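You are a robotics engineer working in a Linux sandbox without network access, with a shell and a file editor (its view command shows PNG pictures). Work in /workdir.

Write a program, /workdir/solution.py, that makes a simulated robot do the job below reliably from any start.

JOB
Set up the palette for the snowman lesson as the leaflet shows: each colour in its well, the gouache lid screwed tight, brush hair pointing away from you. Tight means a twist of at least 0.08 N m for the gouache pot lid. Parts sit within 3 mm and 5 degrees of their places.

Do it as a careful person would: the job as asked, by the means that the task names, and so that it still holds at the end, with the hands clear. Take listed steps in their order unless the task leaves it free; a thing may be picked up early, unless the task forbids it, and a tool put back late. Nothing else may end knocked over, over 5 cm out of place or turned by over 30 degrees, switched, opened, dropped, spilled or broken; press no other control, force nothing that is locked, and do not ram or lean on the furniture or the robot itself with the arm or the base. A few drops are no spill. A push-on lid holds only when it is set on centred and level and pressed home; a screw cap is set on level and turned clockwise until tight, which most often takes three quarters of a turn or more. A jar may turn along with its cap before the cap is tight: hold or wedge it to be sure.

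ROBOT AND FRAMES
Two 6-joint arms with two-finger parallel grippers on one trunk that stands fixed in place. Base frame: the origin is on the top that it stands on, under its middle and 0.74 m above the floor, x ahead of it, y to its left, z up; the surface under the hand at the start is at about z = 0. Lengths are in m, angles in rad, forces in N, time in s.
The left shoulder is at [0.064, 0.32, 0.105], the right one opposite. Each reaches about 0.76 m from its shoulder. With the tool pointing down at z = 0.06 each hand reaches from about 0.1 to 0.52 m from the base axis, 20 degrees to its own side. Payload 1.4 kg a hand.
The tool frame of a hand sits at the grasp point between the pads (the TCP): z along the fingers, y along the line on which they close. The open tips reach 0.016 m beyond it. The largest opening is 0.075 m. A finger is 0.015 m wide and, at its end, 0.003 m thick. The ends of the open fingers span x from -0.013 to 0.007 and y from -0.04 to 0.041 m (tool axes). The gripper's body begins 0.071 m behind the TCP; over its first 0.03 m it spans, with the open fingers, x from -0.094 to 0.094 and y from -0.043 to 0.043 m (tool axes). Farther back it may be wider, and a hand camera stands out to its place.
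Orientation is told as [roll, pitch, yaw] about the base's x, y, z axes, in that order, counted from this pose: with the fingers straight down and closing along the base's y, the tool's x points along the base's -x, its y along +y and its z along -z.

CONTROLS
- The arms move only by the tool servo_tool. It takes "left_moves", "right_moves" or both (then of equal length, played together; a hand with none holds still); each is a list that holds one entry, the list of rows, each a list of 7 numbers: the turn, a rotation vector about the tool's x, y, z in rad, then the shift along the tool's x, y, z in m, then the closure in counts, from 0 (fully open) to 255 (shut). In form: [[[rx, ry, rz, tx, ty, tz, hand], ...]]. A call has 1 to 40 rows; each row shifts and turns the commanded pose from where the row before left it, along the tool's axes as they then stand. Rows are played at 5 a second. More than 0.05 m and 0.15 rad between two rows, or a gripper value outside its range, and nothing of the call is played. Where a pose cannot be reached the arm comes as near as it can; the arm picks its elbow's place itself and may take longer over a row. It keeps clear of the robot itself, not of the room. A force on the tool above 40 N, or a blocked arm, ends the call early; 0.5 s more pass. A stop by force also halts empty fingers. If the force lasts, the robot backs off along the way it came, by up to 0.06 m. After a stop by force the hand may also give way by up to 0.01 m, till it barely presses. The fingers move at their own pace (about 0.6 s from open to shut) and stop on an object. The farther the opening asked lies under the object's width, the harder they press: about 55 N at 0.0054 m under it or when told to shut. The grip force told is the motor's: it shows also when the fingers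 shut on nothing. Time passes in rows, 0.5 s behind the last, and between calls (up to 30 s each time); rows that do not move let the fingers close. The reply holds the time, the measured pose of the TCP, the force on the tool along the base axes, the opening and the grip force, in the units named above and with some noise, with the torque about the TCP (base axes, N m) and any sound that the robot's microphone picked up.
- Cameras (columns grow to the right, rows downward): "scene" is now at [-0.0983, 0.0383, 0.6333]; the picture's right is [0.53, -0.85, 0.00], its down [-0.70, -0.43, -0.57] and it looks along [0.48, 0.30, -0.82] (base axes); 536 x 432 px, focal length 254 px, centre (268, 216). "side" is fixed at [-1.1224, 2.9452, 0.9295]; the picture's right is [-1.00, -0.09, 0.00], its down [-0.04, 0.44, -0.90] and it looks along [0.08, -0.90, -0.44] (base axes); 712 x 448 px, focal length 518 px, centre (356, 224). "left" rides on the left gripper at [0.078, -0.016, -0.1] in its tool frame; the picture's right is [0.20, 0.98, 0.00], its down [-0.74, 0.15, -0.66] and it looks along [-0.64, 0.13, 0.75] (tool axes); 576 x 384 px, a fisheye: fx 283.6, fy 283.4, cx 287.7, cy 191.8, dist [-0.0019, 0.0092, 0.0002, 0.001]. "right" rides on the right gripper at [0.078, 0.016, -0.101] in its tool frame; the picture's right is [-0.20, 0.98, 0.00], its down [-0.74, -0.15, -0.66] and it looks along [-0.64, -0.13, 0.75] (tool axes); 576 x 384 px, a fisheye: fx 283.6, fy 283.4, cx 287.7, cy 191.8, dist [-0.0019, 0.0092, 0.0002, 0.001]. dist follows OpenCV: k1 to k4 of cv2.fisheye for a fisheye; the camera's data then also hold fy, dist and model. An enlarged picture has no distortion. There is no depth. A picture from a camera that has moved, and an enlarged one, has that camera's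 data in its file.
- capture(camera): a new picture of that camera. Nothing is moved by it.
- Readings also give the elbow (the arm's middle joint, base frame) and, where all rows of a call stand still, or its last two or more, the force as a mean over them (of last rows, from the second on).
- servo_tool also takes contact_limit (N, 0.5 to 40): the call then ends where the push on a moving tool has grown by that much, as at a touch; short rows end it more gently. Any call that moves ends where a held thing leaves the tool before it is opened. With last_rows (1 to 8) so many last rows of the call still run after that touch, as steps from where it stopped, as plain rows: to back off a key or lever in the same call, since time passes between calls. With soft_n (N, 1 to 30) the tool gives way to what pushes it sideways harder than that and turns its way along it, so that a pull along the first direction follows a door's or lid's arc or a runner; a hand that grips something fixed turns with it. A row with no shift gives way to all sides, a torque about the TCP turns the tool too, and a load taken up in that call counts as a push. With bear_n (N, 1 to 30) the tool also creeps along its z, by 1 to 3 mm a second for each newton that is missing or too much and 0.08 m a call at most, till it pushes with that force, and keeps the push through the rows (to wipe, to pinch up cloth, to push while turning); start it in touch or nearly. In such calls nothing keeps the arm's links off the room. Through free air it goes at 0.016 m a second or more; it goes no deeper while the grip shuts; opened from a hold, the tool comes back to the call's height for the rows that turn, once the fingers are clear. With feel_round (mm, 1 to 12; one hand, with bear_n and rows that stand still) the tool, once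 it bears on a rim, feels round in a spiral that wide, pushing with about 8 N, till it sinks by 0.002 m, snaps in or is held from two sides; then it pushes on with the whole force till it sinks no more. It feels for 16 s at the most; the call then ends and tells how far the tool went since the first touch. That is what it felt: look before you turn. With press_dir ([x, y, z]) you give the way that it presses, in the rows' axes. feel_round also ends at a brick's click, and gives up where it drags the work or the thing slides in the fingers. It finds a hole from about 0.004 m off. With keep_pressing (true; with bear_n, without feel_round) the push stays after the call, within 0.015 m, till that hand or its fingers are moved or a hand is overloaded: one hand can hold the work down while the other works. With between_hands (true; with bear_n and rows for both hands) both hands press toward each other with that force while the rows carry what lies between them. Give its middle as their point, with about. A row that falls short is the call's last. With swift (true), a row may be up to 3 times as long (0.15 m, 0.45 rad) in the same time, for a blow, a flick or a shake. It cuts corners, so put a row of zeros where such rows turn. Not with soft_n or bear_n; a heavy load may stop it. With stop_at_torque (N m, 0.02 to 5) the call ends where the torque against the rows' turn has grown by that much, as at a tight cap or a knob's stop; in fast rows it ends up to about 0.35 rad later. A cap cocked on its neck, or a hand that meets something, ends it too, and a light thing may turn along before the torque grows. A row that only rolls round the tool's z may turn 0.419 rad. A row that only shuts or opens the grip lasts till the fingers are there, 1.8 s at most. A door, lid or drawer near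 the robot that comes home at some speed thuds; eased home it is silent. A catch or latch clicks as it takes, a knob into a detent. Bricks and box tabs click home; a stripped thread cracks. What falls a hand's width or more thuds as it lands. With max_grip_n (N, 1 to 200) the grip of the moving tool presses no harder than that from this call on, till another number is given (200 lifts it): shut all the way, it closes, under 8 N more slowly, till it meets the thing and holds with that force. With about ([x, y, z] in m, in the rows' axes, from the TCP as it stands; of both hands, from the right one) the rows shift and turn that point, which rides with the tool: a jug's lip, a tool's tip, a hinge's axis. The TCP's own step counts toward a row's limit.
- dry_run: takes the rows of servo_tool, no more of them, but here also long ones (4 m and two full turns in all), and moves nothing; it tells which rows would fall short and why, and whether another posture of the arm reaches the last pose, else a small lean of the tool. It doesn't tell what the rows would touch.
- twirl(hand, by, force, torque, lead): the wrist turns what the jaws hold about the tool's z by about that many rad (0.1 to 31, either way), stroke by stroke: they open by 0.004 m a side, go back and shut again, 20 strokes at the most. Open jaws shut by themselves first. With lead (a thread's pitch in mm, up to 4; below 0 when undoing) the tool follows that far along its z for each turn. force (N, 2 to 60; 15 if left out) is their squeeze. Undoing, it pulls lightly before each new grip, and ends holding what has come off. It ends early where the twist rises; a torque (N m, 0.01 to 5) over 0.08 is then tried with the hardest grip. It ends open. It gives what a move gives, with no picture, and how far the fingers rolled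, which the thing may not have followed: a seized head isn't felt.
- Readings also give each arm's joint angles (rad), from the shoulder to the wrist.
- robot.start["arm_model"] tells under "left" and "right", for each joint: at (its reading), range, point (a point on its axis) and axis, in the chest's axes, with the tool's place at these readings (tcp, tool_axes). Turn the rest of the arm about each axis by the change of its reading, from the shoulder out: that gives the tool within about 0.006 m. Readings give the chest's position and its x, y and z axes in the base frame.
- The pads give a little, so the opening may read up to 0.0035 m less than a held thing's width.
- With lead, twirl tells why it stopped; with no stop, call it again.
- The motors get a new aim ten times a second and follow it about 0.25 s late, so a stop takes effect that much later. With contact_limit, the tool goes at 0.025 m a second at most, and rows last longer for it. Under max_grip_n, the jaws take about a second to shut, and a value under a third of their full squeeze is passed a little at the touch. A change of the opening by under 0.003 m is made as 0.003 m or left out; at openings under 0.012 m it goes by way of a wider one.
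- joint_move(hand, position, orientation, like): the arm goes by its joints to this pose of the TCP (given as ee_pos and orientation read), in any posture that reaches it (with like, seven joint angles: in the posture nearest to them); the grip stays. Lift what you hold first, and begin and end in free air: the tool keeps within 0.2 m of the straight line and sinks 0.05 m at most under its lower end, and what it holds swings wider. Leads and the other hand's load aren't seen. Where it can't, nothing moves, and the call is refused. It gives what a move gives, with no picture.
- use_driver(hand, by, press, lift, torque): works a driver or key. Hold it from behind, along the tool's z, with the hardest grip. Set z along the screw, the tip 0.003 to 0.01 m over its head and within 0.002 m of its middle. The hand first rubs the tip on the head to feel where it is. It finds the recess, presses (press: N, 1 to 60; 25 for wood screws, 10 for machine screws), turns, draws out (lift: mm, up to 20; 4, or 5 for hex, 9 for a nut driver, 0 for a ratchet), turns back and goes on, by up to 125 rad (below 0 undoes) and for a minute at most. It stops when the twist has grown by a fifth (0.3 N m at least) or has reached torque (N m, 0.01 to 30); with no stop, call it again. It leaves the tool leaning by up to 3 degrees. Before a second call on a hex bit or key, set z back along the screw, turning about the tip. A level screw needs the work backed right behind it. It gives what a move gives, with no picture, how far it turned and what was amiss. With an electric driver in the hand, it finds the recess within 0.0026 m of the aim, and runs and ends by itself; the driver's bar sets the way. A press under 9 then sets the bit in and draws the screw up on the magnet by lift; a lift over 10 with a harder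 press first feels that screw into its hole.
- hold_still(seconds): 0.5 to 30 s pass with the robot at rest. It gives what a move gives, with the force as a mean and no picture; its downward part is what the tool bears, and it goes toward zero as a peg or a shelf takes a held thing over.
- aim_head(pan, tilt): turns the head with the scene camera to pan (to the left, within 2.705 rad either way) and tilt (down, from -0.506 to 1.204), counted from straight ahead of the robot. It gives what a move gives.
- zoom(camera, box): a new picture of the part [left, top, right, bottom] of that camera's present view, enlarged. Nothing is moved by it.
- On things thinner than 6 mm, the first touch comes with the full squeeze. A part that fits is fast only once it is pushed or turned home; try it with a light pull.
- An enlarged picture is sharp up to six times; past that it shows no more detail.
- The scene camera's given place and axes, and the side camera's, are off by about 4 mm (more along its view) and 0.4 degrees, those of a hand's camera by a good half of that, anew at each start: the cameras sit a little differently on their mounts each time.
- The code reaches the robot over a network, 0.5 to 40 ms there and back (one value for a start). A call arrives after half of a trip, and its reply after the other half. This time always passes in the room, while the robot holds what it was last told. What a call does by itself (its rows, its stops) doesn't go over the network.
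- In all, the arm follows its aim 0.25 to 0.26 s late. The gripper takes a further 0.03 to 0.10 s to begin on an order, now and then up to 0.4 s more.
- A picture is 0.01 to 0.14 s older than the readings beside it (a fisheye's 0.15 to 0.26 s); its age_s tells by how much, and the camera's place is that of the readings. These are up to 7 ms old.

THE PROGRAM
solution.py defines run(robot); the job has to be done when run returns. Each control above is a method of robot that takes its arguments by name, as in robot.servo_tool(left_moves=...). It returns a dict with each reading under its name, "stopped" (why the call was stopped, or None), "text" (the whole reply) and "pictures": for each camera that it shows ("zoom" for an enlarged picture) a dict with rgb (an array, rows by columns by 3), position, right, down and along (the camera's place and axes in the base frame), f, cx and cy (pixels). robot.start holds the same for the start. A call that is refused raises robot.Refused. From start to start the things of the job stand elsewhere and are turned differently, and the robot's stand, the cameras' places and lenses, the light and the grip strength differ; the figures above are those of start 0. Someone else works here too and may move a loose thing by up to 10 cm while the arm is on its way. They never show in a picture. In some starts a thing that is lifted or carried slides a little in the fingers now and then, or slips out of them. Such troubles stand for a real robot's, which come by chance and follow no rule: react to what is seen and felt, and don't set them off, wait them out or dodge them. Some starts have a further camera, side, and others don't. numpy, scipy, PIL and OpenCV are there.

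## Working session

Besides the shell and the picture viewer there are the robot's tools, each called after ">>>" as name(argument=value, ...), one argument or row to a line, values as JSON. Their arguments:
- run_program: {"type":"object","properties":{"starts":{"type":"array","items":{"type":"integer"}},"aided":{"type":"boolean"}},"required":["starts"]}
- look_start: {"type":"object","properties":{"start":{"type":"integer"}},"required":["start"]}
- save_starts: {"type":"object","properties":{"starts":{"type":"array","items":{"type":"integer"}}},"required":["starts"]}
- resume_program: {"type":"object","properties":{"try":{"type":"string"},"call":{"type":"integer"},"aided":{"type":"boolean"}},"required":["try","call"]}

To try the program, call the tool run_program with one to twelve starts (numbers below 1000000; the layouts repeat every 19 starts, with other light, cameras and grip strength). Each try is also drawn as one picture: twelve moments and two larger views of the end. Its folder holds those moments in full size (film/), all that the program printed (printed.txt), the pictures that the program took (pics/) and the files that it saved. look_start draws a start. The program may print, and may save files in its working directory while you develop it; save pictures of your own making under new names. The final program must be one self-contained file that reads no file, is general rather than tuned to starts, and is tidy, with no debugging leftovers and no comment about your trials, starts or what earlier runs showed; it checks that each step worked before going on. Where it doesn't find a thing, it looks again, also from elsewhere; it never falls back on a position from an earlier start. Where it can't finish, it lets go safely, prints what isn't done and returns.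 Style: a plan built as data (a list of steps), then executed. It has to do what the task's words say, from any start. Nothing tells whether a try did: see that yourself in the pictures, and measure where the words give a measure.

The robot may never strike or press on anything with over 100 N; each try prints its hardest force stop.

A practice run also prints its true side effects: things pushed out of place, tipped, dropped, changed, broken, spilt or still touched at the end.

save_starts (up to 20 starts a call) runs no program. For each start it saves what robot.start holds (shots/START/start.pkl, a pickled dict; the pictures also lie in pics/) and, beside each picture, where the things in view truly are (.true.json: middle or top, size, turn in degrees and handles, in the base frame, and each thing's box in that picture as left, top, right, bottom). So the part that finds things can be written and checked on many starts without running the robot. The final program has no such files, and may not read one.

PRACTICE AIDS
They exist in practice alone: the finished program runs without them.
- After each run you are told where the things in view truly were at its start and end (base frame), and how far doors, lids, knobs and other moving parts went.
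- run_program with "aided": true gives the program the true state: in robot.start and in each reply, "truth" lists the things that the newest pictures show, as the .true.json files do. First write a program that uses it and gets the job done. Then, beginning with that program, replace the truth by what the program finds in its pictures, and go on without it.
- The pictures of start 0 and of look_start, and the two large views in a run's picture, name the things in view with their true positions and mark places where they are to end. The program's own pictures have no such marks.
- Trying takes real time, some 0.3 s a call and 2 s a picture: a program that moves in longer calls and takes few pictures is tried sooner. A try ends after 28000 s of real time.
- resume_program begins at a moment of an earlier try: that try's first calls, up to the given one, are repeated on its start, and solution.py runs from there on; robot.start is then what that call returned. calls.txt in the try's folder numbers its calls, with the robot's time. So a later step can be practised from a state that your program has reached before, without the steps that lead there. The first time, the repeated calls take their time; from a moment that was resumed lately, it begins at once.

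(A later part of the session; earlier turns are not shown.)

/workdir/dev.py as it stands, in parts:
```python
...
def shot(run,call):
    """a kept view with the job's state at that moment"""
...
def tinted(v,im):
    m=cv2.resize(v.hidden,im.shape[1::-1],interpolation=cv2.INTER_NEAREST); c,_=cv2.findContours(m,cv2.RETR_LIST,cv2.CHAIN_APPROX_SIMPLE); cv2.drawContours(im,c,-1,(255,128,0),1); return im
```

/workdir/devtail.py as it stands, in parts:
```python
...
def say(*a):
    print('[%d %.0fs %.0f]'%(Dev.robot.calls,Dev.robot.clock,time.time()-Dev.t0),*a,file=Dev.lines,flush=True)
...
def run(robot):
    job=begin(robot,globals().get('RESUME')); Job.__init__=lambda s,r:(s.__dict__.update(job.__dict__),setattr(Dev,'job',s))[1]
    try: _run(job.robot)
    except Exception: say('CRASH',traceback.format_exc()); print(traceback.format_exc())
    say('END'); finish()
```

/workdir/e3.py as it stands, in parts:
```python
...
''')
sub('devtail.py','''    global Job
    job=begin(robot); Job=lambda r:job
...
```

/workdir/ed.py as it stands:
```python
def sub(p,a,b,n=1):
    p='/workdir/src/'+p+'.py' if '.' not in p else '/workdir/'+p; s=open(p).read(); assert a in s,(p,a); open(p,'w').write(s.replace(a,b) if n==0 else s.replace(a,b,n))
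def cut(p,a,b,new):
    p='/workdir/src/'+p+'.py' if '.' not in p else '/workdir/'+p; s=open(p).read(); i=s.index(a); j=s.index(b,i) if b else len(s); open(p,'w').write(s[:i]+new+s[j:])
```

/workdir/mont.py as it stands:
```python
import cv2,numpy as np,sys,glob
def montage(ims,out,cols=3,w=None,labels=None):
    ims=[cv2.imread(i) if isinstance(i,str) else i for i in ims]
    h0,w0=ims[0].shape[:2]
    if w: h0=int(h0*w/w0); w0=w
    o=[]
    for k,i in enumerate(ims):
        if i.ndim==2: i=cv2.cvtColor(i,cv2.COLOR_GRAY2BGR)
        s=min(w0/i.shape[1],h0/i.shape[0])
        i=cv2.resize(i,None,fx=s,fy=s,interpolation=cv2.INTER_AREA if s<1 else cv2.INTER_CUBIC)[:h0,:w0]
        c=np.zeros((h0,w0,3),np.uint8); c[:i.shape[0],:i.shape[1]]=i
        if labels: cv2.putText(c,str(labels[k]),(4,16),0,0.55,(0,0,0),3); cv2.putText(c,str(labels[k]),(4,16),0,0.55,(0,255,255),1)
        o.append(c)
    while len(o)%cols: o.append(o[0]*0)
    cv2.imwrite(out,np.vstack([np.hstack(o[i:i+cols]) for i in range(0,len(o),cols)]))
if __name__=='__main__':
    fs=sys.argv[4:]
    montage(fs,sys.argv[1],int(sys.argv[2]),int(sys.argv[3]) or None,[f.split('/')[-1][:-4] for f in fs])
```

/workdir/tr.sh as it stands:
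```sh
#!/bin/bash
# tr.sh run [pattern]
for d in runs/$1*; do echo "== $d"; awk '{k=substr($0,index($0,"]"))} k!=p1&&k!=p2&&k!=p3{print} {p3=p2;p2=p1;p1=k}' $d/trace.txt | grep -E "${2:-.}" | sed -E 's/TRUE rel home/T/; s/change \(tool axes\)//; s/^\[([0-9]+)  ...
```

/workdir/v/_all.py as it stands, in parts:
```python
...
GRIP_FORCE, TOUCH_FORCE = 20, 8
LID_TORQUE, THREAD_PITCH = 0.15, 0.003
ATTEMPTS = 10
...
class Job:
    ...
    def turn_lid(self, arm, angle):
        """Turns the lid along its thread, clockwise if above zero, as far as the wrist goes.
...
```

>>> run_program(
  starts=[0,1,2,4,5,13],
  aided=true,
)

```text
start 0: the program ran to its end; ended at 3515 s after 1329 calls; force stops 0; side effects: none; picture: runs/018_start0/film.png
truly, at the start (base frame, m): ochre paint pan middle [0.406, 0.588, 0.02], turned 161.0 degrees; orange paint pan middle [0.199, 0.37, 0.02], turned -99.0 degrees; lemon paint pan middle [0.487, 0.697, 0.02], turned 43.0 degrees; leaf green paint pan middle [0.279, 0.547, 0.02], turned -1.0 degrees; turquoise paint pan middle [0.478, 0.597, 0.02], turned 114.0 degrees; cobalt paint pan middle [0.343, 0.538, 0.02], turned 130.0 degrees; violet paint pan middle [0.044, 0.508, 0.011], turned 30.0 degrees; grey paint pan middle [0.331, 0.726, 0.02], turned 119.0 degrees; sienna paint pan middle [0.234, 0.66, 0.02], turned -24.0 degrees; red paint pan middle [0.414, 0.515, 0.02], turned 81.0 degrees; rose paint pan middle [0.099, 0.429, 0.011], turned 43.0 degrees; black paint pan middle [0.412, 0.715, 0.02], turned 166.0 degrees; mixing dish middle [0.3, 0.015, 0.02], turned 0.0 degrees; steel dipper middle [0.505, -0.045, 0.032], turned -94.0 degrees; square gouache pot middle [0.143, 0.434, 0.026], turned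 -79.0 degrees; teal wash brush middle [0.349, -0.075, 0.029], turned 0.0 degrees
truly, at the end (base frame, m): ochre paint pan middle [0.406, 0.588, 0.02], turned 162.0 degrees; orange paint pan middle [0.326, 0.369, 0.025], turned 180.0 degrees; lemon paint pan middle [0.277, 0.37, 0.025], turned 0.0 degrees; leaf green paint pan middle [0.423, 0.37, 0.025], turned 0.0 degrees; turquoise paint pan middle [0.422, 0.315, 0.025], turned 90.0 degrees; cobalt paint pan middle [0.422, 0.271, 0.025], turned 92.0 degrees; violet paint pan middle [0.422, 0.227, 0.025], turned -90.0 degrees; grey paint pan middle [0.423, 0.182, 0.025], turned -90.0 degrees; sienna paint pan middle [0.278, 0.314, 0.025], turned -90.0 degrees; red paint pan middle [0.278, 0.27, 0.025], turned -180.0 degrees; rose paint pan middle [0.099, 0.429, 0.011], turned 43.0 degrees; black paint pan middle [0.278, 0.183, 0.025], turned 180.0 degrees; mixing dish middle [0.351, 0.249, 0.025], turned -90.0 degrees; steel dipper middle [0.401, 0.129, 0.037], turned 117.0 degrees; square gouache pot middle [0.295, 0.128, 0.037], turned -180.0 degrees; teal wash brush middle [0.349, -0.075, 0.029], turned 0.0 degrees
he lemon pan in its place: the lemon pan is nowhere to be seen
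put the lemon pan in its place: the lemon pan is nowhere to be seen
put the lemon pan in its place: the lemon pan is nowhere to be seen
put the lemon pan in its place: the lemon pan is nowhere to be seen
put the lemon pan in its place: the lemon pan is nowhere to be seen
put the lemon pan in its place: the lemon pan is nowhere to be seen
put the lemon pan in its place: the lemon pan is nowhere to be seen
put the ochre pan in its place: no hand gets at the ochre pan
put the ochre pan in its place: no hand gets at the ochre pan
put the ochre pan in its place: no hand gets at the ochre pan
put the ochre pan in its place: something lies where the ochre pan was to rest
put the sienna pan in its place: the lid is not where it was seen
put the rose pan in its place: no hand gets at the rose pan
put the rose pan in its place: no hand gets at the rose pan
put the rose pan in its place: no hand gets at the rose pan
put the rose pan in its place: no hand gets at the wash brush
put the rose pan in its place: no hand gets at the wash brush
put the rose pan in its place: no hand gets at the wash brush
put the rose pan in its place: the gouache pot is not where it was seen
put the rose pan in its place: no hand gets at the rose pan
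put the lid in its place: the lid is not where it was seen
Traceback (most recent call last):
  File "solution.py", line 2121, in run
    try: _run(job.robot)
         ~~~~^^^^^^^^^^^
  File "solution.py", line 1990, in run
    job.carry_out(step)
    ~~~~~~~~~~~~~^^^^^^
  File "solution.py", line 2075, in g
    try: r=f(s,*a,**k)
           ~^^^^^^^^^^
  File "solution.py", line 1956, in carry_out
    if step.action(self, *step.arguments):
       ~~~~~~~~~~~^^^^^^^^^^^^^^^^^^^^^^^
  File "solution.py", line 2075, in g
    try: r=f(s,*a,**k)
           ~^^^^^^^^^^
  File "solution.py", line 1862, in place
    self.advance(thing)
    ~~~~~~~~~~~~^^^^^^^
  File "solution.py", line 2075, in g
    try: r=f(s,*a,**k)
           ~^^^^^^^^^^
  File "solution.py", line 1904, in advance
    self.turn_lid(arm, np.inf)
    ~~~~~~~~~~~~~^^^^^^^^^^^^^
  File "solution.py", line 2075, in g
    try: r=f(s,*a,**k)
           ~^^^^^^^^^^
  File "solution.py", line 1820, in turn_lid
    for count, turn in enumerate(np.sign(angle) * np.arange(0.03, abs(angle), 0.095)[:40]):
                                                  ~~~~~~~~~^^^^^^^^^^^^^^^^^^^^^^^^^
ValueError: Maximum allowed size exceeded

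start 1: the program ran to its end; ended at 1519 s after 670 calls; force stops 0; side effects: none; picture: runs/018_start1/film.png
truly, at the start (base frame, m): ochre paint pan middle [0.448, 0.593, 0.02], turned 20.0 degrees; orange paint pan middle [0.028, 0.416, 0.011], turned 76.0 degrees; lemon paint pan middle [0.455, 0.652, 0.02], turned -85.0 degrees; leaf green paint pan middle [0.052, 0.546, 0.011], turned -68.0 degrees; turquoise paint pan middle [0.486, 0.535, 0.02], turned -95.0 degrees; cobalt paint pan middle [0.235, 0.61, 0.02], turned -168.0 degrees; violet paint pan middle [0.305, 0.537, 0.02], turned 86.0 degrees; grey paint pan middle [0.369, 0.701, 0.02], turned -156.0 degrees; sienna paint pan middle [0.099, 0.683, 0.011], turned 4.0 degrees; red paint pan middle [0.407, 0.516, 0.02], turned -132.0 degrees; rose paint pan middle [0.214, 0.384, 0.02], turned -158.0 degrees; black paint pan middle [0.474, 0.744, 0.017], turned 0.0 degrees; mixing dish middle [0.291, 0.015, 0.02], turned -24.0 degrees; steel dipper middle [0.472, 0.034, 0.032], turned -14.0 degrees; square gouache pot middle [0.236, 0.54, 0.032], turned -73.0 degrees; teal wash brush middle [0.349, -0.075, 0.029], turned 0.0 degrees
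truly, at the end (base frame, m): ochre paint pan middle [0.279, 0.369, 0.025], turned 0.0 degrees; orange paint pan middle [0.327, 0.37, 0.025], turned 0.0 degrees; lemon paint pan middle [0.375, 0.37, 0.025], turned -90.0 degrees; leaf green paint pan middle [0.423, 0.37, 0.025], turned -90.0 degrees; turquoise paint pan middle [0.423, 0.316, 0.025], turned -90.0 degrees; cobalt paint pan middle [0.423, 0.271, 0.025], turned 180.0 degrees; violet paint pan middle [0.424, 0.228, 0.025], turned -180.0 degrees; grey paint pan middle [0.423, 0.183, 0.025], turned 1.0 degrees; sienna paint pan middle [0.099, 0.683, 0.011], turned 4.0 degrees; red paint pan middle [0.279, 0.271, 0.025], turned 179.0 degrees; rose paint pan middle [0.198, -0.042, 0.026], turned 90.0 degrees; black paint pan middle [0.474, 0.745, 0.017], turned 0.0 degrees; mixing dish middle [0.352, 0.25, 0.025], turned -90.0 degrees; steel dipper middle [0.402, 0.129, 0.037], turned 16.0 degrees; square gouache pot middle [0.296, 0.129, 0.037], turned -180.0 degrees; teal wash brush middle [0.349, -0.075, 0.029], turned 0.0 degrees
ts place: the grey pan does not sit in its place
put the sienna pan in its place: no hand gets at the sienna pan
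put the sienna pan in its place: no hand gets at the sienna pan
put the sienna pan in its place: no hand gets at the sienna pan
put the sienna pan in its place: the fingers did not close on the sienna pan
put the sienna pan in its place: the fingers did not close on the sienna pan
put the sienna pan in its place: no hand gets at the sienna pan
put the sienna pan in its place: the fingers did not close on the black pan
put the sienna pan in its place: the fingers met something on the way to the black pan
put the sienna pan in its place: the black pan is not where it was seen
put the sienna pan in its place: the fingers did not close on the sienna pan
put the rose pan in its place: something lies where the rose pan was to rest
put the black pan in its place: no hand gets at the black pan
put the black pan in its place: no hand gets at the black pan
put the black pan in its place: no hand gets at the black pan
put the black pan in its place: the black pan has slipped out of the fingers
put the black pan in its place: no hand gets at the black pan
put the black pan in its place: no hand gets at the black pan
put the black pan in its place: no hand gets at the black pan
put the black pan in its place: no hand gets at the black pan
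Traceback (most recent call last):
  File "solution.py", line 2121, in run
    try: _run(job.robot)
         ~~~~^^^^^^^^^^^
  File "solution.py", line 1990, in run
    job.carry_out(step)
    ~~~~~~~~~~~~~^^^^^^
  File "solution.py", line 2075, in g
    try: r=f(s,*a,**k)
           ~^^^^^^^^^^
  File "solution.py", line 1956, in carry_out
    if step.action(self, *step.arguments):
       ~~~~~~~~~~~^^^^^^^^^^^^^^^^^^^^^^^
  File "solution.py", line 2075, in g
    try: r=f(s,*a,**k)
           ~^^^^^^^^^^
  File "solution.py", line 1862, in place
    self.advance(thing)
    ~~~~~~~~~~~~^^^^^^^
  File "solution.py", line 2075, in g
    try: r=f(s,*a,**k)
           ~^^^^^^^^^^
  File "solution.py", line 1904, in advance
    self.turn_lid(arm, np.inf)
    ~~~~~~~~~~~~~^^^^^^^^^^^^^
  File "solution.py", line 2075, in g
    try: r=f(s,*a,**k)
           ~^^^^^^^^^^
  File "solution.py", line 1820, in turn_lid
    for count, turn in enumerate(np.sign(angle) * np.arange(0.03, abs(angle), 0.095)[:40]):
                                                  ~~~~~~~~~^^^^^^^^^^^^^^^^^^^^^^^^^
ValueError: Maximum allowed size exceeded

start 2: the program ran to its end; ended at 839 s after 493 calls; force stops 0; side effects: none; picture: runs/018_start2/film.png
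truly, at the start (base frame, m): ochre paint pan middle [0.426, 0.247, 0.02], turned -107.0 degrees; orange paint pan middle [0.122, 0.015, 0.011], turned 77.0 degrees; lemon paint pan middle [0.493, 0.334, 0.02], turned 50.0 degrees; leaf green paint pan middle [0.266, 0.22, 0.02], turned 83.0 degrees; turquoise paint pan middle [0.509, 0.134, 0.02], turned 141.0 degrees; cobalt paint pan middle [0.273, 0.168, 0.02], turned 87.0 degrees; violet paint pan middle [0.334, 0.219, 0.02], turned -105.0 degrees; grey paint pan middle [0.526, 0.207, 0.019], turned -45.0 degrees; sienna paint pan middle [0.224, 0.162, 0.02], turned -89.0 degrees; red paint pan middle [0.419, 0.135, 0.02], turned -94.0 degrees; rose paint pan middle [0.209, 0.052, 0.02], turned -164.0 degrees; black paint pan middle [0.357, 0.346, 0.017], turned -93.0 degrees; mixing dish middle [0.3, -0.385, 0.02], turned 0.0 degrees; steel dipper middle [0.508, -0.43, 0.032], turned 66.0 degrees; square gouache pot middle [0.081, 0.109, 0.023], turned -48.0 degrees; teal wash brush middle [0.349, -0.475, 0.029], turned 0.0 degrees
truly, at the end (base frame, m): ochre paint pan middle [0.278, -0.03, 0.025], turned -179.0 degrees; orange paint pan middle [0.327, -0.029, 0.025], turned 0.0 degrees; lemon paint pan middle [0.374, -0.03, 0.025], turned -1.0 degrees; leaf green paint pan middle [0.422, -0.03, 0.025], turned 90.0 degrees; turquoise paint pan middle [0.422, -0.084, 0.025], turned 90.0 degrees; cobalt paint pan middle [0.422, -0.129, 0.025], turned 0.0 degrees; violet paint pan middle [0.422, -0.173, 0.025], turned -90.0 degrees; grey paint pan middle [0.422, -0.217, 0.025], turned 91.0 degrees; sienna paint pan middle [0.278, -0.085, 0.025], turned 179.0 degrees; red paint pan middle [0.278, -0.129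, 0.025], turned 180.0 degrees; rose paint pan middle [0.278, -0.173, 0.025], turned -180.0 degrees; black paint pan middle [0.278, -0.217, 0.025], turned -180.0 degrees; mixing dish middle [0.349, -0.151, 0.025], turned 90.0 degrees; steel dipper middle [0.399, -0.273, 0.037], turned 65.0 degrees; square gouache pot middle [0.295, -0.272, 0.037], turned -90.0 degrees; teal wash brush middle [0.349, -0.475, 0.029], turned 0.0 degrees
put the violet pan in its place: the left arm was stopped on its way: stopped in row 26 (left hand): the held thing left the tool; the commanded pose is now the measured one
put the mixing dish in its place: the mixing dish does not sit in its place
Traceback (most recent call last):
  File "solution.py", line 2121, in run
    try: _run(job.robot)
         ~~~~^^^^^^^^^^^
  File "solution.py", line 1990, in run
    job.carry_out(step)
    ~~~~~~~~~~~~~^^^^^^
  File "solution.py", line 2075, in g
    try: r=f(s,*a,**k)
           ~^^^^^^^^^^
  File "solution.py", line 1956, in carry_out
    if step.action(self, *step.arguments):
       ~~~~~~~~~~~^^^^^^^^^^^^^^^^^^^^^^^
  File "solution.py", line 2075, in g
    try: r=f(s,*a,**k)
           ~^^^^^^^^^^
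  File "solution.py", line 1862, in place
    self.advance(thing)
    ~~~~~~~~~~~~^^^^^^^
  File "solution.py", line 2075, in g
    try: r=f(s,*a,**k)
           ~^^^^^^^^^^
  File "solution.py", line 1904, in advance
    self.turn_lid(arm, np.inf)
    ~~~~~~~~~~~~~^^^^^^^^^^^^^
  File "solution.py", line 2075, in g
    try: r=f(s,*a,**k)
           ~^^^^^^^^^^
  File "solution.py", line 1820, in turn_lid
    for count, turn in enumerate(np.sign(angle) * np.arange(0.03, abs(angle), 0.095)[:40]):
                                                  ~~~~~~~~~^^^^^^^^^^^^^^^^^^^^^^^^^
ValueError: Maximum allowed size exceeded

start 4: the program ran to its end; ended at 1696 s after 737 calls; force stops 0; side effects: none; picture: runs/018_start4/film.png
truly, at the start (base frame, m): ochre paint pan middle [0.4, 0.614, 0.02], turned 126.0 degrees; orange paint pan middle [0.319, 0.547, 0.02], turned 28.0 degrees; lemon paint pan middle [0.486, 0.699, 0.02], turned 173.0 degrees; leaf green paint pan middle [0.206, 0.485, 0.02], turned -114.0 degrees; turquoise paint pan middle [0.362, 0.7, 0.02], turned -136.0 degrees; cobalt paint pan middle [0.103, 0.404, 0.011], turned -176.0 degrees; violet paint pan middle [0.07, 0.537, 0.011], turned -134.0 degrees; grey paint pan middle [0.486, 0.589, 0.02], turned -140.0 degrees; sienna paint pan middle [0.094, 0.625, 0.011], turned 92.0 degrees; red paint pan middle [0.419, 0.535, 0.02], turned -94.0 degrees; rose paint pan middle [0.227, 0.683, 0.02], turned -123.0 degrees; black paint pan middle [0.419, 0.671, 0.02], turned -86.0 degrees; mixing dish middle [0.3, 0.015, 0.02], turned 0.0 degrees; steel dipper middle [0.413, 0.022, 0.032], turned 180.0 degrees; square gouache pot middle [0.036, 0.602, 0.023], turned -99.0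 degrees; teal wash brush middle [0.349, -0.075, 0.029], turned 0.0 degrees
truly, at the end (base frame, m): ochre paint pan middle [0.4, 0.614, 0.02], turned 126.0 degrees; orange paint pan middle [0.327, 0.37, 0.025], turned 0.0 degrees; lemon paint pan middle [0.486, 0.699, 0.02], turned 173.0 degrees; leaf green paint pan middle [0.423, 0.37, 0.025], turned -90.0 degrees; turquoise paint pan middle [0.423, 0.316, 0.025], turned -179.0 degrees; cobalt paint pan middle [0.424, 0.272, 0.025], turned -180.0 degrees; violet paint pan middle [0.424, 0.228, 0.025], turned 90.0 degrees; grey paint pan middle [0.424, 0.183, 0.025], turned -180.0 degrees; sienna paint pan middle [0.094, 0.625, 0.011], turned 92.0 degrees; red paint pan middle [0.279, 0.27, 0.025], turned -89.0 degrees; rose paint pan middle [0.279, 0.227, 0.025], turned -180.0 degrees; black paint pan middle [0.28, 0.182, 0.025], turned 90.0 degrees; mixing dish middle [0.352, 0.249, 0.025], turned -90.0 degrees; steel dipper middle [0.402, 0.128, 0.037], turned -150.0 degrees; square gouache pot middle [0.297, 0.127, 0.037], turned -180.0 degrees; teal wash brush middle [0.349, -0.075, 0.029], turned 0.0 degrees
re pan in its place: the ochre pan is not where it was seen
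put the ochre pan in its place: no hand gets at the ochre pan
put the ochre pan in its place: no hand gets at the ochre pan
put the ochre pan in its place: no hand gets at the ochre pan
put the ochre pan in its place: no hand gets at the ochre pan
put the ochre pan in its place: no hand gets at the ochre pan
put the ochre pan in its place: no hand gets at the ochre pan
put the ochre pan in its place: no hand gets at the ochre pan
put the ochre pan in its place: no hand gets at the ochre pan
put the ochre pan in its place: no hand gets at the ochre pan
put the sienna pan in its place: no hand gets at the sienna pan
put the sienna pan in its place: no hand gets at the sienna pan
put the sienna pan in its place: no hand gets at the sienna pan
put the sienna pan in its place: the fingers did not close on the sienna pan
put the sienna pan in its place: no hand gets at the sienna pan
put the sienna pan in its place: no hand gets at the sienna pan
put the sienna pan in its place: no hand gets at the sienna pan
put the sienna pan in its place: the fingers did not close on the sienna pan
put the sienna pan in its place: no hand gets at the sienna pan
put the sienna pan in its place: the sienna pan is not where it was seen
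put the dipper in its place: the palette is not where it was seen
Traceback (most recent call last):
  File "solution.py", line 2121, in run
    try: _run(job.robot)
         ~~~~^^^^^^^^^^^
  File "solution.py", line 1990, in run
    job.carry_out(step)
    ~~~~~~~~~~~~~^^^^^^
  File "solution.py", line 2075, in g
    try: r=f(s,*a,**k)
           ~^^^^^^^^^^
  File "solution.py", line 1956, in carry_out
    if step.action(self, *step.arguments):
       ~~~~~~~~~~~^^^^^^^^^^^^^^^^^^^^^^^
  File "solution.py", line 2075, in g
    try: r=f(s,*a,**k)
           ~^^^^^^^^^^
  File "solution.py", line 1862, in place
    self.advance(thing)
    ~~~~~~~~~~~~^^^^^^^
  File "solution.py", line 2075, in g
    try: r=f(s,*a,**k)
           ~^^^^^^^^^^
  File "solution.py", line 1904, in advance
    self.turn_lid(arm, np.inf)
    ~~~~~~~~~~~~~^^^^^^^^^^^^^
  File "solution.py", line 2075, in g
    try: r=f(s,*a,**k)
           ~^^^^^^^^^^
  File "solution.py", line 1820, in turn_lid
    for count, turn in enumerate(np.sign(angle) * np.arange(0.03, abs(angle), 0.095)[:40]):
                                                  ~~~~~~~~~^^^^^^^^^^^^^^^^^^^^^^^^^
ValueError: Maximum allowed size exceeded

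start 5: the program ran to its end; ended at 1281 s after 659 calls; force stops 0; side effects: none; picture: runs/018_start5/film.png
truly, at the start (base frame, m): ochre paint pan middle [0.416, 0.045, 0.02], turned -153.0 degrees; orange paint pan middle [0.1, -0.013, 0.011], turned -179.0 degrees; lemon paint pan middle [0.385, 0.234, 0.02], turned 69.0 degrees; leaf green paint pan middle [0.21, -0.047, 0.02], turned 140.0 degrees; turquoise paint pan middle [0.508, 0.245, 0.016], turned 0.0 degrees; cobalt paint pan middle [0.195, -0.129, 0.02], turned 76.0 degrees; violet paint pan middle [0.314, 0.046, 0.02], turned 30.0 degrees; grey paint pan middle [0.512, 0.097, 0.02], turned 36.0 degrees; sienna paint pan middle [0.339, 0.159, 0.02], turned -121.0 degrees; red paint pan middle [0.503, 0.033, 0.02], turned -163.0 degrees; rose paint pan middle [0.195, 0.107, 0.02], turned 98.0 degrees; black paint pan middle [0.419, 0.171, 0.02], turned -86.0 degrees; mixing dish middle [0.3, -0.485, 0.02], turned 0.0 degrees; steel dipper middle [0.49, -0.491, 0.032], turned 106.0 degrees; square gouache pot middle [0.029, 0.133, 0.023], turned 163.0 degrees; teal wash brush middle [0.349, -0.575, 0.029], turned 0.0 degrees
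truly, at the end (base frame, m): ochre paint pan middle [0.416, 0.045, 0.02], turned -153.0 degrees; orange paint pan middle [0.326, -0.13, 0.025], turned 89.0 degrees; lemon paint pan middle [0.374, -0.129, 0.025], turned 0.0 degrees; leaf green paint pan middle [0.422, -0.13, 0.025], turned -179.0 degrees; turquoise paint pan middle [0.422, -0.185, 0.025], turned -91.0 degrees; cobalt paint pan middle [0.422, -0.229, 0.025], turned 0.0 degrees; violet paint pan middle [0.422, -0.272, 0.025], turned 0.0 degrees; grey paint pan middle [0.422, -0.318, 0.025], turned 0.0 degrees; sienna paint pan middle [0.278, -0.185, 0.025], turned -89.0 degrees; red paint pan middle [0.278, -0.229, 0.025], turned 91.0 degrees; rose paint pan middle [0.278, -0.274, 0.025], turned 0.0 degrees; black paint pan middle [0.419, 0.171, 0.02], turned -86.0 degrees; mixing dish middle [0.351, -0.252, 0.025], turned -90.0 degrees; steel dipper middle [0.4, -0.372, 0.037], turned 105.0 degrees; square gouache pot middle [0.295, -0.371, 0.037], turned 90.0 degrees; teal wash brush middle [0.349, -0.575, 0.029], turned 0.0 degrees
pan in its place: no hand gets at the ochre pan
put the ochre pan in its place: no hand gets at the ochre pan
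put the ochre pan in its place: no hand gets at the ochre pan
put the ochre pan in its place: no hand gets at the ochre pan
put the ochre pan in its place: no hand gets at the ochre pan
put the red pan in its place: the red pan has shifted in the fingers
put the red pan in its place: the red pan has shifted in the fingers
put the black pan in its place: no hand gets at the black pan
put the black pan in its place: no hand gets at the black pan
put the black pan in its place: no hand gets at the black pan
put the black pan in its place: no hand gets at the black pan
put the black pan in its place: no hand gets at the black pan
put the black pan in its place: no hand gets at the black pan
put the black pan in its place: no hand gets at the black pan
put the black pan in its place: no hand gets at the black pan
put the black pan in its place: no hand gets at the black pan
put the black pan in its place: no hand gets at the black pan
put the mixing dish in its place: the mixing dish does not sit in its place
put the mixing dish in its place: the mixing dish has shifted in the fingers
put the mixing dish in its place: the mixing dish does not sit in its place
put the gouache pot in its place: the gouache pot does not sit in its place
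Traceback (most recent call last):
  File "solution.py", line 2121, in run
    try: _run(job.robot)
         ~~~~^^^^^^^^^^^
  File "solution.py", line 1990, in run
    job.carry_out(step)
    ~~~~~~~~~~~~~^^^^^^
  File "solution.py", line 2075, in g
    try: r=f(s,*a,**k)
           ~^^^^^^^^^^
  File "solution.py", line 1956, in carry_out
    if step.action(self, *step.arguments):
       ~~~~~~~~~~~^^^^^^^^^^^^^^^^^^^^^^^
  File "solution.py", line 2075, in g
    try: r=f(s,*a,**k)
           ~^^^^^^^^^^
  File "solution.py", line 1862, in place
    self.advance(thing)
    ~~~~~~~~~~~~^^^^^^^
  File "solution.py", line 2075, in g
    try: r=f(s,*a,**k)
           ~^^^^^^^^^^
  File "solution.py", line 1904, in advance
    self.turn_lid(arm, np.inf)
    ~~~~~~~~~~~~~^^^^^^^^^^^^^
  File "solution.py", line 2075, in g
    try: r=f(s,*a,**k)
           ~^^^^^^^^^^
  File "solution.py", line 1820, in turn_lid
    for count, turn in enumerate(np.sign(angle) * np.arange(0.03, abs(angle), 0.095)[:40]):
                                                  ~~~~~~~~~^^^^^^^^^^^^^^^^^^^^^^^^^
ValueError: Maximum allowed size exceeded

start 13: the program ran to its end; ended at 1033 s after 512 calls; force stops 0; side effects: none; picture: runs/018_start13/film.png
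truly, at the start (base frame, m): ochre paint pan middle [0.419, 0.003, 0.02], turned -90.0 degrees; orange paint pan middle [0.363, -0.063, 0.02], turned -92.0 degrees; lemon paint pan middle [0.486, 0.071, 0.02], turned -87.0 degrees; leaf green paint pan middle [0.309, 0.004, 0.02], turned -124.0 degrees; turquoise paint pan middle [0.504, 0.123, 0.02], turned -98.0 degrees; cobalt paint pan middle [0.126, -0.152, 0.011], turned -131.0 degrees; violet paint pan middle [0.225, 0.03, 0.02], turned -160.0 degrees; grey paint pan middle [0.498, -0.001, 0.02], turned 85.0 degrees; sienna paint pan middle [0.301, 0.082, 0.02], turned 70.0 degrees; red paint pan middle [0.437, -0.086, 0.02], turned -2.0 degrees; rose paint pan middle [0.042, -0.174, 0.011], turned -63.0 degrees; black paint pan middle [0.41, 0.087, 0.02], turned 3.0 degrees; mixing dish middle [0.3, -0.585, 0.02], turned 0.0 degrees; steel dipper middle [0.44, -0.618, 0.032], turned 85.0 degrees; square gouache pot middle [0.215, -0.098, 0.032], turned -74.0 degrees; teal wash brush middle [0.349, -0.675, 0.029], turned 0.0 degrees
truly, at the end (base frame, m): ochre paint pan middle [0.278, -0.23, 0.025], turned -90.0 degrees; orange paint pan middle [0.326, -0.23, 0.025], turned -90.0 degrees; lemon paint pan middle [0.374, -0.23, 0.025], turned -90.0 degrees; leaf green paint pan middle [0.422, -0.229, 0.025], turned 180.0 degrees; turquoise paint pan middle [0.423, -0.285, 0.025], turned -90.0 degrees; cobalt paint pan middle [0.422, -0.329, 0.025], turned -180.0 degrees; violet paint pan middle [0.422, -0.373, 0.025], turned 90.0 degrees; grey paint pan middle [0.422, -0.417, 0.025], turned 1.0 degrees; sienna paint pan middle [0.278, -0.285, 0.025], turned -90.0 degrees; red paint pan middle [0.277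, -0.328, 0.025], turned 0.0 degrees; rose paint pan middle [0.042, -0.174, 0.011], turned -63.0 degrees; black paint pan middle [0.277, -0.417, 0.025], turned 90.0 degrees; mixing dish middle [0.35, -0.35, 0.025], turned -90.0 degrees; steel dipper middle [0.399, -0.471, 0.037], turned 85.0 degrees; square gouache pot middle [0.295, -0.471, 0.037], turned -90.0 degrees; teal wash brush middle [0.349, -0.675, 0.029], turned 0.0 degrees
put the red pan in its place: no hand gets at the red pan
put the red pan in its place: no hand gets at the red pan
put the red pan in its place: no hand gets at the red pan
put the rose pan in its place: the fingers met something on the way to the rose pan
put the rose pan in its place: no hand gets at the rose pan
put the rose pan in its place: no hand gets at the rose pan
put the rose pan in its place: no hand gets at the rose pan
put the rose pan in its place: no hand gets at the rose pan
put the rose pan in its place: no hand gets at the rose pan
put the rose pan in its place: no hand gets at the rose pan
put the rose pan in its place: no hand gets at the rose pan
put the rose pan in its place: no hand gets at the rose pan
put the rose pan in its place: the fingers met something on the way to the rose pan
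put the mixing dish in its place: the mixing dish does not sit in its place
Traceback (most recent call last):
  File "solution.py", line 2121, in run
    try: _run(job.robot)
         ~~~~^^^^^^^^^^^
  File "solution.py", line 1990, in run
    job.carry_out(step)
    ~~~~~~~~~~~~~^^^^^^
  File "solution.py", line 2075, in g
    try: r=f(s,*a,**k)
           ~^^^^^^^^^^
  File "solution.py", line 1956, in carry_out
    if step.action(self, *step.arguments):
       ~~~~~~~~~~~^^^^^^^^^^^^^^^^^^^^^^^
  File "solution.py", line 2075, in g
    try: r=f(s,*a,**k)
           ~^^^^^^^^^^
  File "solution.py", line 1862, in place
    self.advance(thing)
    ~~~~~~~~~~~~^^^^^^^
  File "solution.py", line 2075, in g
    try: r=f(s,*a,**k)
           ~^^^^^^^^^^
  File "solution.py", line 1904, in advance
    self.turn_lid(arm, np.inf)
    ~~~~~~~~~~~~~^^^^^^^^^^^^^
  File "solution.py", line 2075, in g
    try: r=f(s,*a,**k)
           ~^^^^^^^^^^
  File "solution.py", line 1820, in turn_lid
    for count, turn in enumerate(np.sign(angle) * np.arange(0.03, abs(angle), 0.095)[:40]):
                                                  ~~~~~~~~~^^^^^^^^^^^^^^^^^^^^^^^^^
ValueError: Maximum allowed size exceeded
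```

```bash
cd /workdir && python - <<'EOF'
from ed import *
sub('i_job','np.arange(0.03, abs(angle), 0.095)[:40])','np.arange(0.03, abs(angle), 0.095))')
sub('i_job','self.turn_lid(arm, np.inf)','self.turn_lid(arm, STROKE)',0)
sub('i_job','LID_TORQUE, THREAD_PITCH = 0.15, 0.003','LID_TORQUE, THREAD_PITCH, STROKE = 0.15, 0.003, 3.8')
sub('devtail.py',"; print(traceback.format_exc())","; _print('CRASH',traceback.format_exc().splitlines()[-1])")
open('devtail.py','a').write("_print=print\ndef print(*a,**k):\n    if 'file' in k: return _print(*a,**k)\n    say('PRINT',*a)\n    if str(a[0]).startswith(('Not done','The palette is set')): _print(*a)\n")
EOF
for s in 0 1 2 4 5 13; do tail -1 runs/018_start$s/trace.txt; done; ./tr.sh 018_start4 'swept|ochre|lemon' 200 | head -40
```

```text
[1329 3515s 6555] END
[670 1519s 2785] END
[493 839s 1292] END
[737 1696s 3349] END
[659 1281s 2791] END
[512 1033s 1849] END
== runs/018_start4
15 swept; missing ['lemon pan', 'cobalt pan', 'violet pan', 'gouache pot'] tilted [('sienna pan', 172)]
27 swept; missing ['lemon pan', 'cobalt pan'] tilted [('orange pan', 178), ('ochre pan', 172), ('grey pan', 85), ('sienna pan', 173), ('black pan', 177)]
40 swept; missing ['lemon pan', 'cobalt pan'] tilted [('sienna pan', 172)]
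81 swept; missing ['lemon pan', 'cobalt pan'] tilted [('sienna pan', 172)]
93 swept; missing ['lemon pan', 'cobalt pan'] tilted [('grey pan', 27), ('sienna pan', 173), ('black pan', 177)]
106 swept; missing ['lemon pan', 'cobalt pan'] tilted [('sienna pan', 172)]
106 swept; missing ['lemon pan', 'cobalt pan'] tilted [('ochre pan', 172), ('sienna pan', 174)]
109 swept; missing ['lemon pan', 'cobalt pan'] tilted [('ochre pan', 90), ('grey pan', 29), ('sienna pan', 94), ('rose pan', 29), ('black pan', 178)]
111 swept; missing ['lemon pan', 'cobalt pan'] tilted [('sienna pan', 175), ('rose pan', 25), ('black pan', 95)]
113 swept; missing ['lemon pan', 'cobalt pan'] tilted [('ochre pan', 66), ('grey pan', 89), ('sienna pan', 176), ('black pan', 61)]
115 swept; missing ['lemon pan', 'cobalt pan'] tilted [('ochre pan', 66), ('grey pan', 95), ('rose pan', 65), ('black pan', 27)]
117 swept; missing ['lemon pan', 'cobalt pan'] tilted [('orange pan', 14), ('sienna pan', 174), ('rose pan', 178)]
119 swept; missing ['lemon pan', 'cobalt pan'] tilted [('orange pan', 14), ('ochre pan', 17), ('grey pan', 177), ('rose pan', 175), ('black pan', 46)]
121 swept; missing ['lemon pan', 'cobalt pan'] tilted [('orange pan', 14), ('ochre pan', 95), ('grey pan', 177), ('sienna pan', 61), ('rose pan', 175), ('black pan', 65)]
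123 swept; missing ['lemon pan', 'cobalt pan'] tilted [('orange pan', 12), ('grey pan', 28), ('sienna pan', 65), ('black pan', 179)]
125 swept; missing ['lemon pan', 'cobalt pan'] tilted [('orange pan', 12), ('ochre pan', 180), ('grey pan', 47), ('sienna pan', 26), ('black pan', 42)]
127 swept; missing ['lemon pan', 'cobalt pan'] tilted [('orange pan', 12), ('ochre pan', 180), ('sienna pan', 175), ('rose pan', 180)]
129 swept; missing ['lemon pan', 'cobalt pan'] tilted [('orange pan', 12), ('ochre pan', 180), ('grey pan', 175), ('sienna pan', 53), ('rose pan', 176)]
131 swept; missing ['lemon pan', 'cobalt pan'] tilted [('orange pan', 12), ('ochre pan', 180), ('grey pan', 24), ('sienna pan', 53), ('rose pan', 176), ('black pan', 48)]
133 swept; missing ['lemon pan', 'cobalt pan'] tilted [('orange pan', 12), ('ochre pan', 180), ('grey pan', 65), ('sienna pan', 53), ('rose pan', 176), ('black pan', 91)]
144 swept; missing ['lemon pan', 'cobalt pan'] tilted [('orange pan', 12), ('ochre pan', 87), ('grey pan', 28), ('sienna pan', 68), ('black pan', 67)]
148 swept; missing ['lemon pan', 'cobalt pan'] tilted [('orange pan', 12), ('ochre pan', 87), ('grey pan', 50), ('sienna pan', 51), ('black pan', 50)]
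150 swept; missing ['lemon pan', 'cobalt pan'] tilted [('orange pan', 12), ('ochre pan', 87), ('grey pan', 65), ('sienna pan', 24), ('rose pan', 66), ('black pan', 90)]
152 swept; missing ['lemon pan'] tilted [('orange pan', 12), ('ochre pan', 40), ('grey pan', 38), ('sienna pan', 39), ('rose pan', 66), ('black pan', 65)]
152 TROUBLE in find : the lemon pan is nowhere to be seen
165 swept; missing ['lemon pan'] tilted [('ochre pan', 172), ('sienna pan', 177)]
177 swept; missing ['lemon pan'] tilted [('grey pan', 27), ('sienna pan', 173), ('black pan', 177)]
190 swept; missing ['lemon pan'] tilted [('sienna pan', 172)]
190 swept; missing ['lemon pan'] tilted [('ochre pan', 172), ('sienna pan', 16)]
193 swept; missing ['lemon pan'] tilted [('ochre pan', 172), ('grey pan', 28), ('sienna pan', 38), ('rose pan', 29), ('black pan', 176)]
195 swept; missing ['lemon pan'] tilted [('ochre pan', 172), ('sienna pan', 95), ('red pan', 68), ('rose pan', 26), ('black pan', 23)]
197 swept; missing ['lemon pan'] tilted [('ochre pan', 172), ('grey pan', 26), ('sienna pan', 88), ('red pan', 68)]
199 swept; missing ['lemon pan'] tilted [('ochre pan', 172), ('grey pan', 65), ('red pan', 68), ('rose pan', 65), ('black pan', 177)]
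201 swept; missing ['lemon pan'] tilted [('orange pan', 170), ('ochre pan', 172), ('grey pan', 173), ('sienna pan', 176), ('red pan', 175), ('rose pan', 178)]
203 swept; missing ['lemon pan'] tilted [('orange pan', 170), ('ochre pan', 172), ('grey pan', 178), ('red pan', 175), ('black pan', 45)]
205 swept; missing ['lemon pan'] tilted [('orange pan', 170), ('ochre pan', 95), ('grey pan', 178), ('sienna pan', 47), ('red pan', 175), ('black pan', 178)]
207 swept; missing ['lemon pan'] tilted [('orange pan', 12), ('sienna pan', 39), ('red pan', 175), ('rose pan', 65), ('black pan', 179)]
209 swept; missing ['lemon pan'] tilted [('orange pan', 12), ('ochre pan', 179), ('grey pan', 43), ('sienna pan', 66), ('red pan', 175), ('black pan', 10)]
211 swept; missing ['lemon pan'] tilted [('orange pan', 12), ('ochre pan', 179), ('sienna pan', 46), ('red pan', 47), ('rose pan', 180), ('black pan', 9)]
```

```bash
cd /workdir && ls runs/018_start4/views | head -16 | tr '\n' ' '; cat > t36.py <<'EOF'
from dev import *
import sys
run=sys.argv[1]; ims=[]
for c in map(int,sys.argv[2:]):
    v,job=shot(run,c); im=cv2.resize(v.rgb[:,:,::-1],None,fx=1,fy=1); ims.append(tinted(v,im.copy())); print(v.rgb.shape,v.focal)
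montage(ims,'v/a.png',2,800)
EOF
python t36.py 018_start4 9 10 14 15
```

```text
0005_head.pkl 0006_head.pkl 0007_head.pkl 0008_head.pkl 0009_head.pkl 0010_head.pkl 0011_head.pkl 0012_head.pkl 0013_head.pkl 0014_head.pkl 0015_head.pkl 0017_head.pkl 0018_head.pkl 0019_head.pkl 0020_head.pkl 0021_head.pkl (432, 536, 3) [886.8 886.8]
(432, 536, 3) [987.5 987.5]
(432, 536, 3) [1034.6 1034.6]
(432, 536, 3) [1143.9 1143.9]
```

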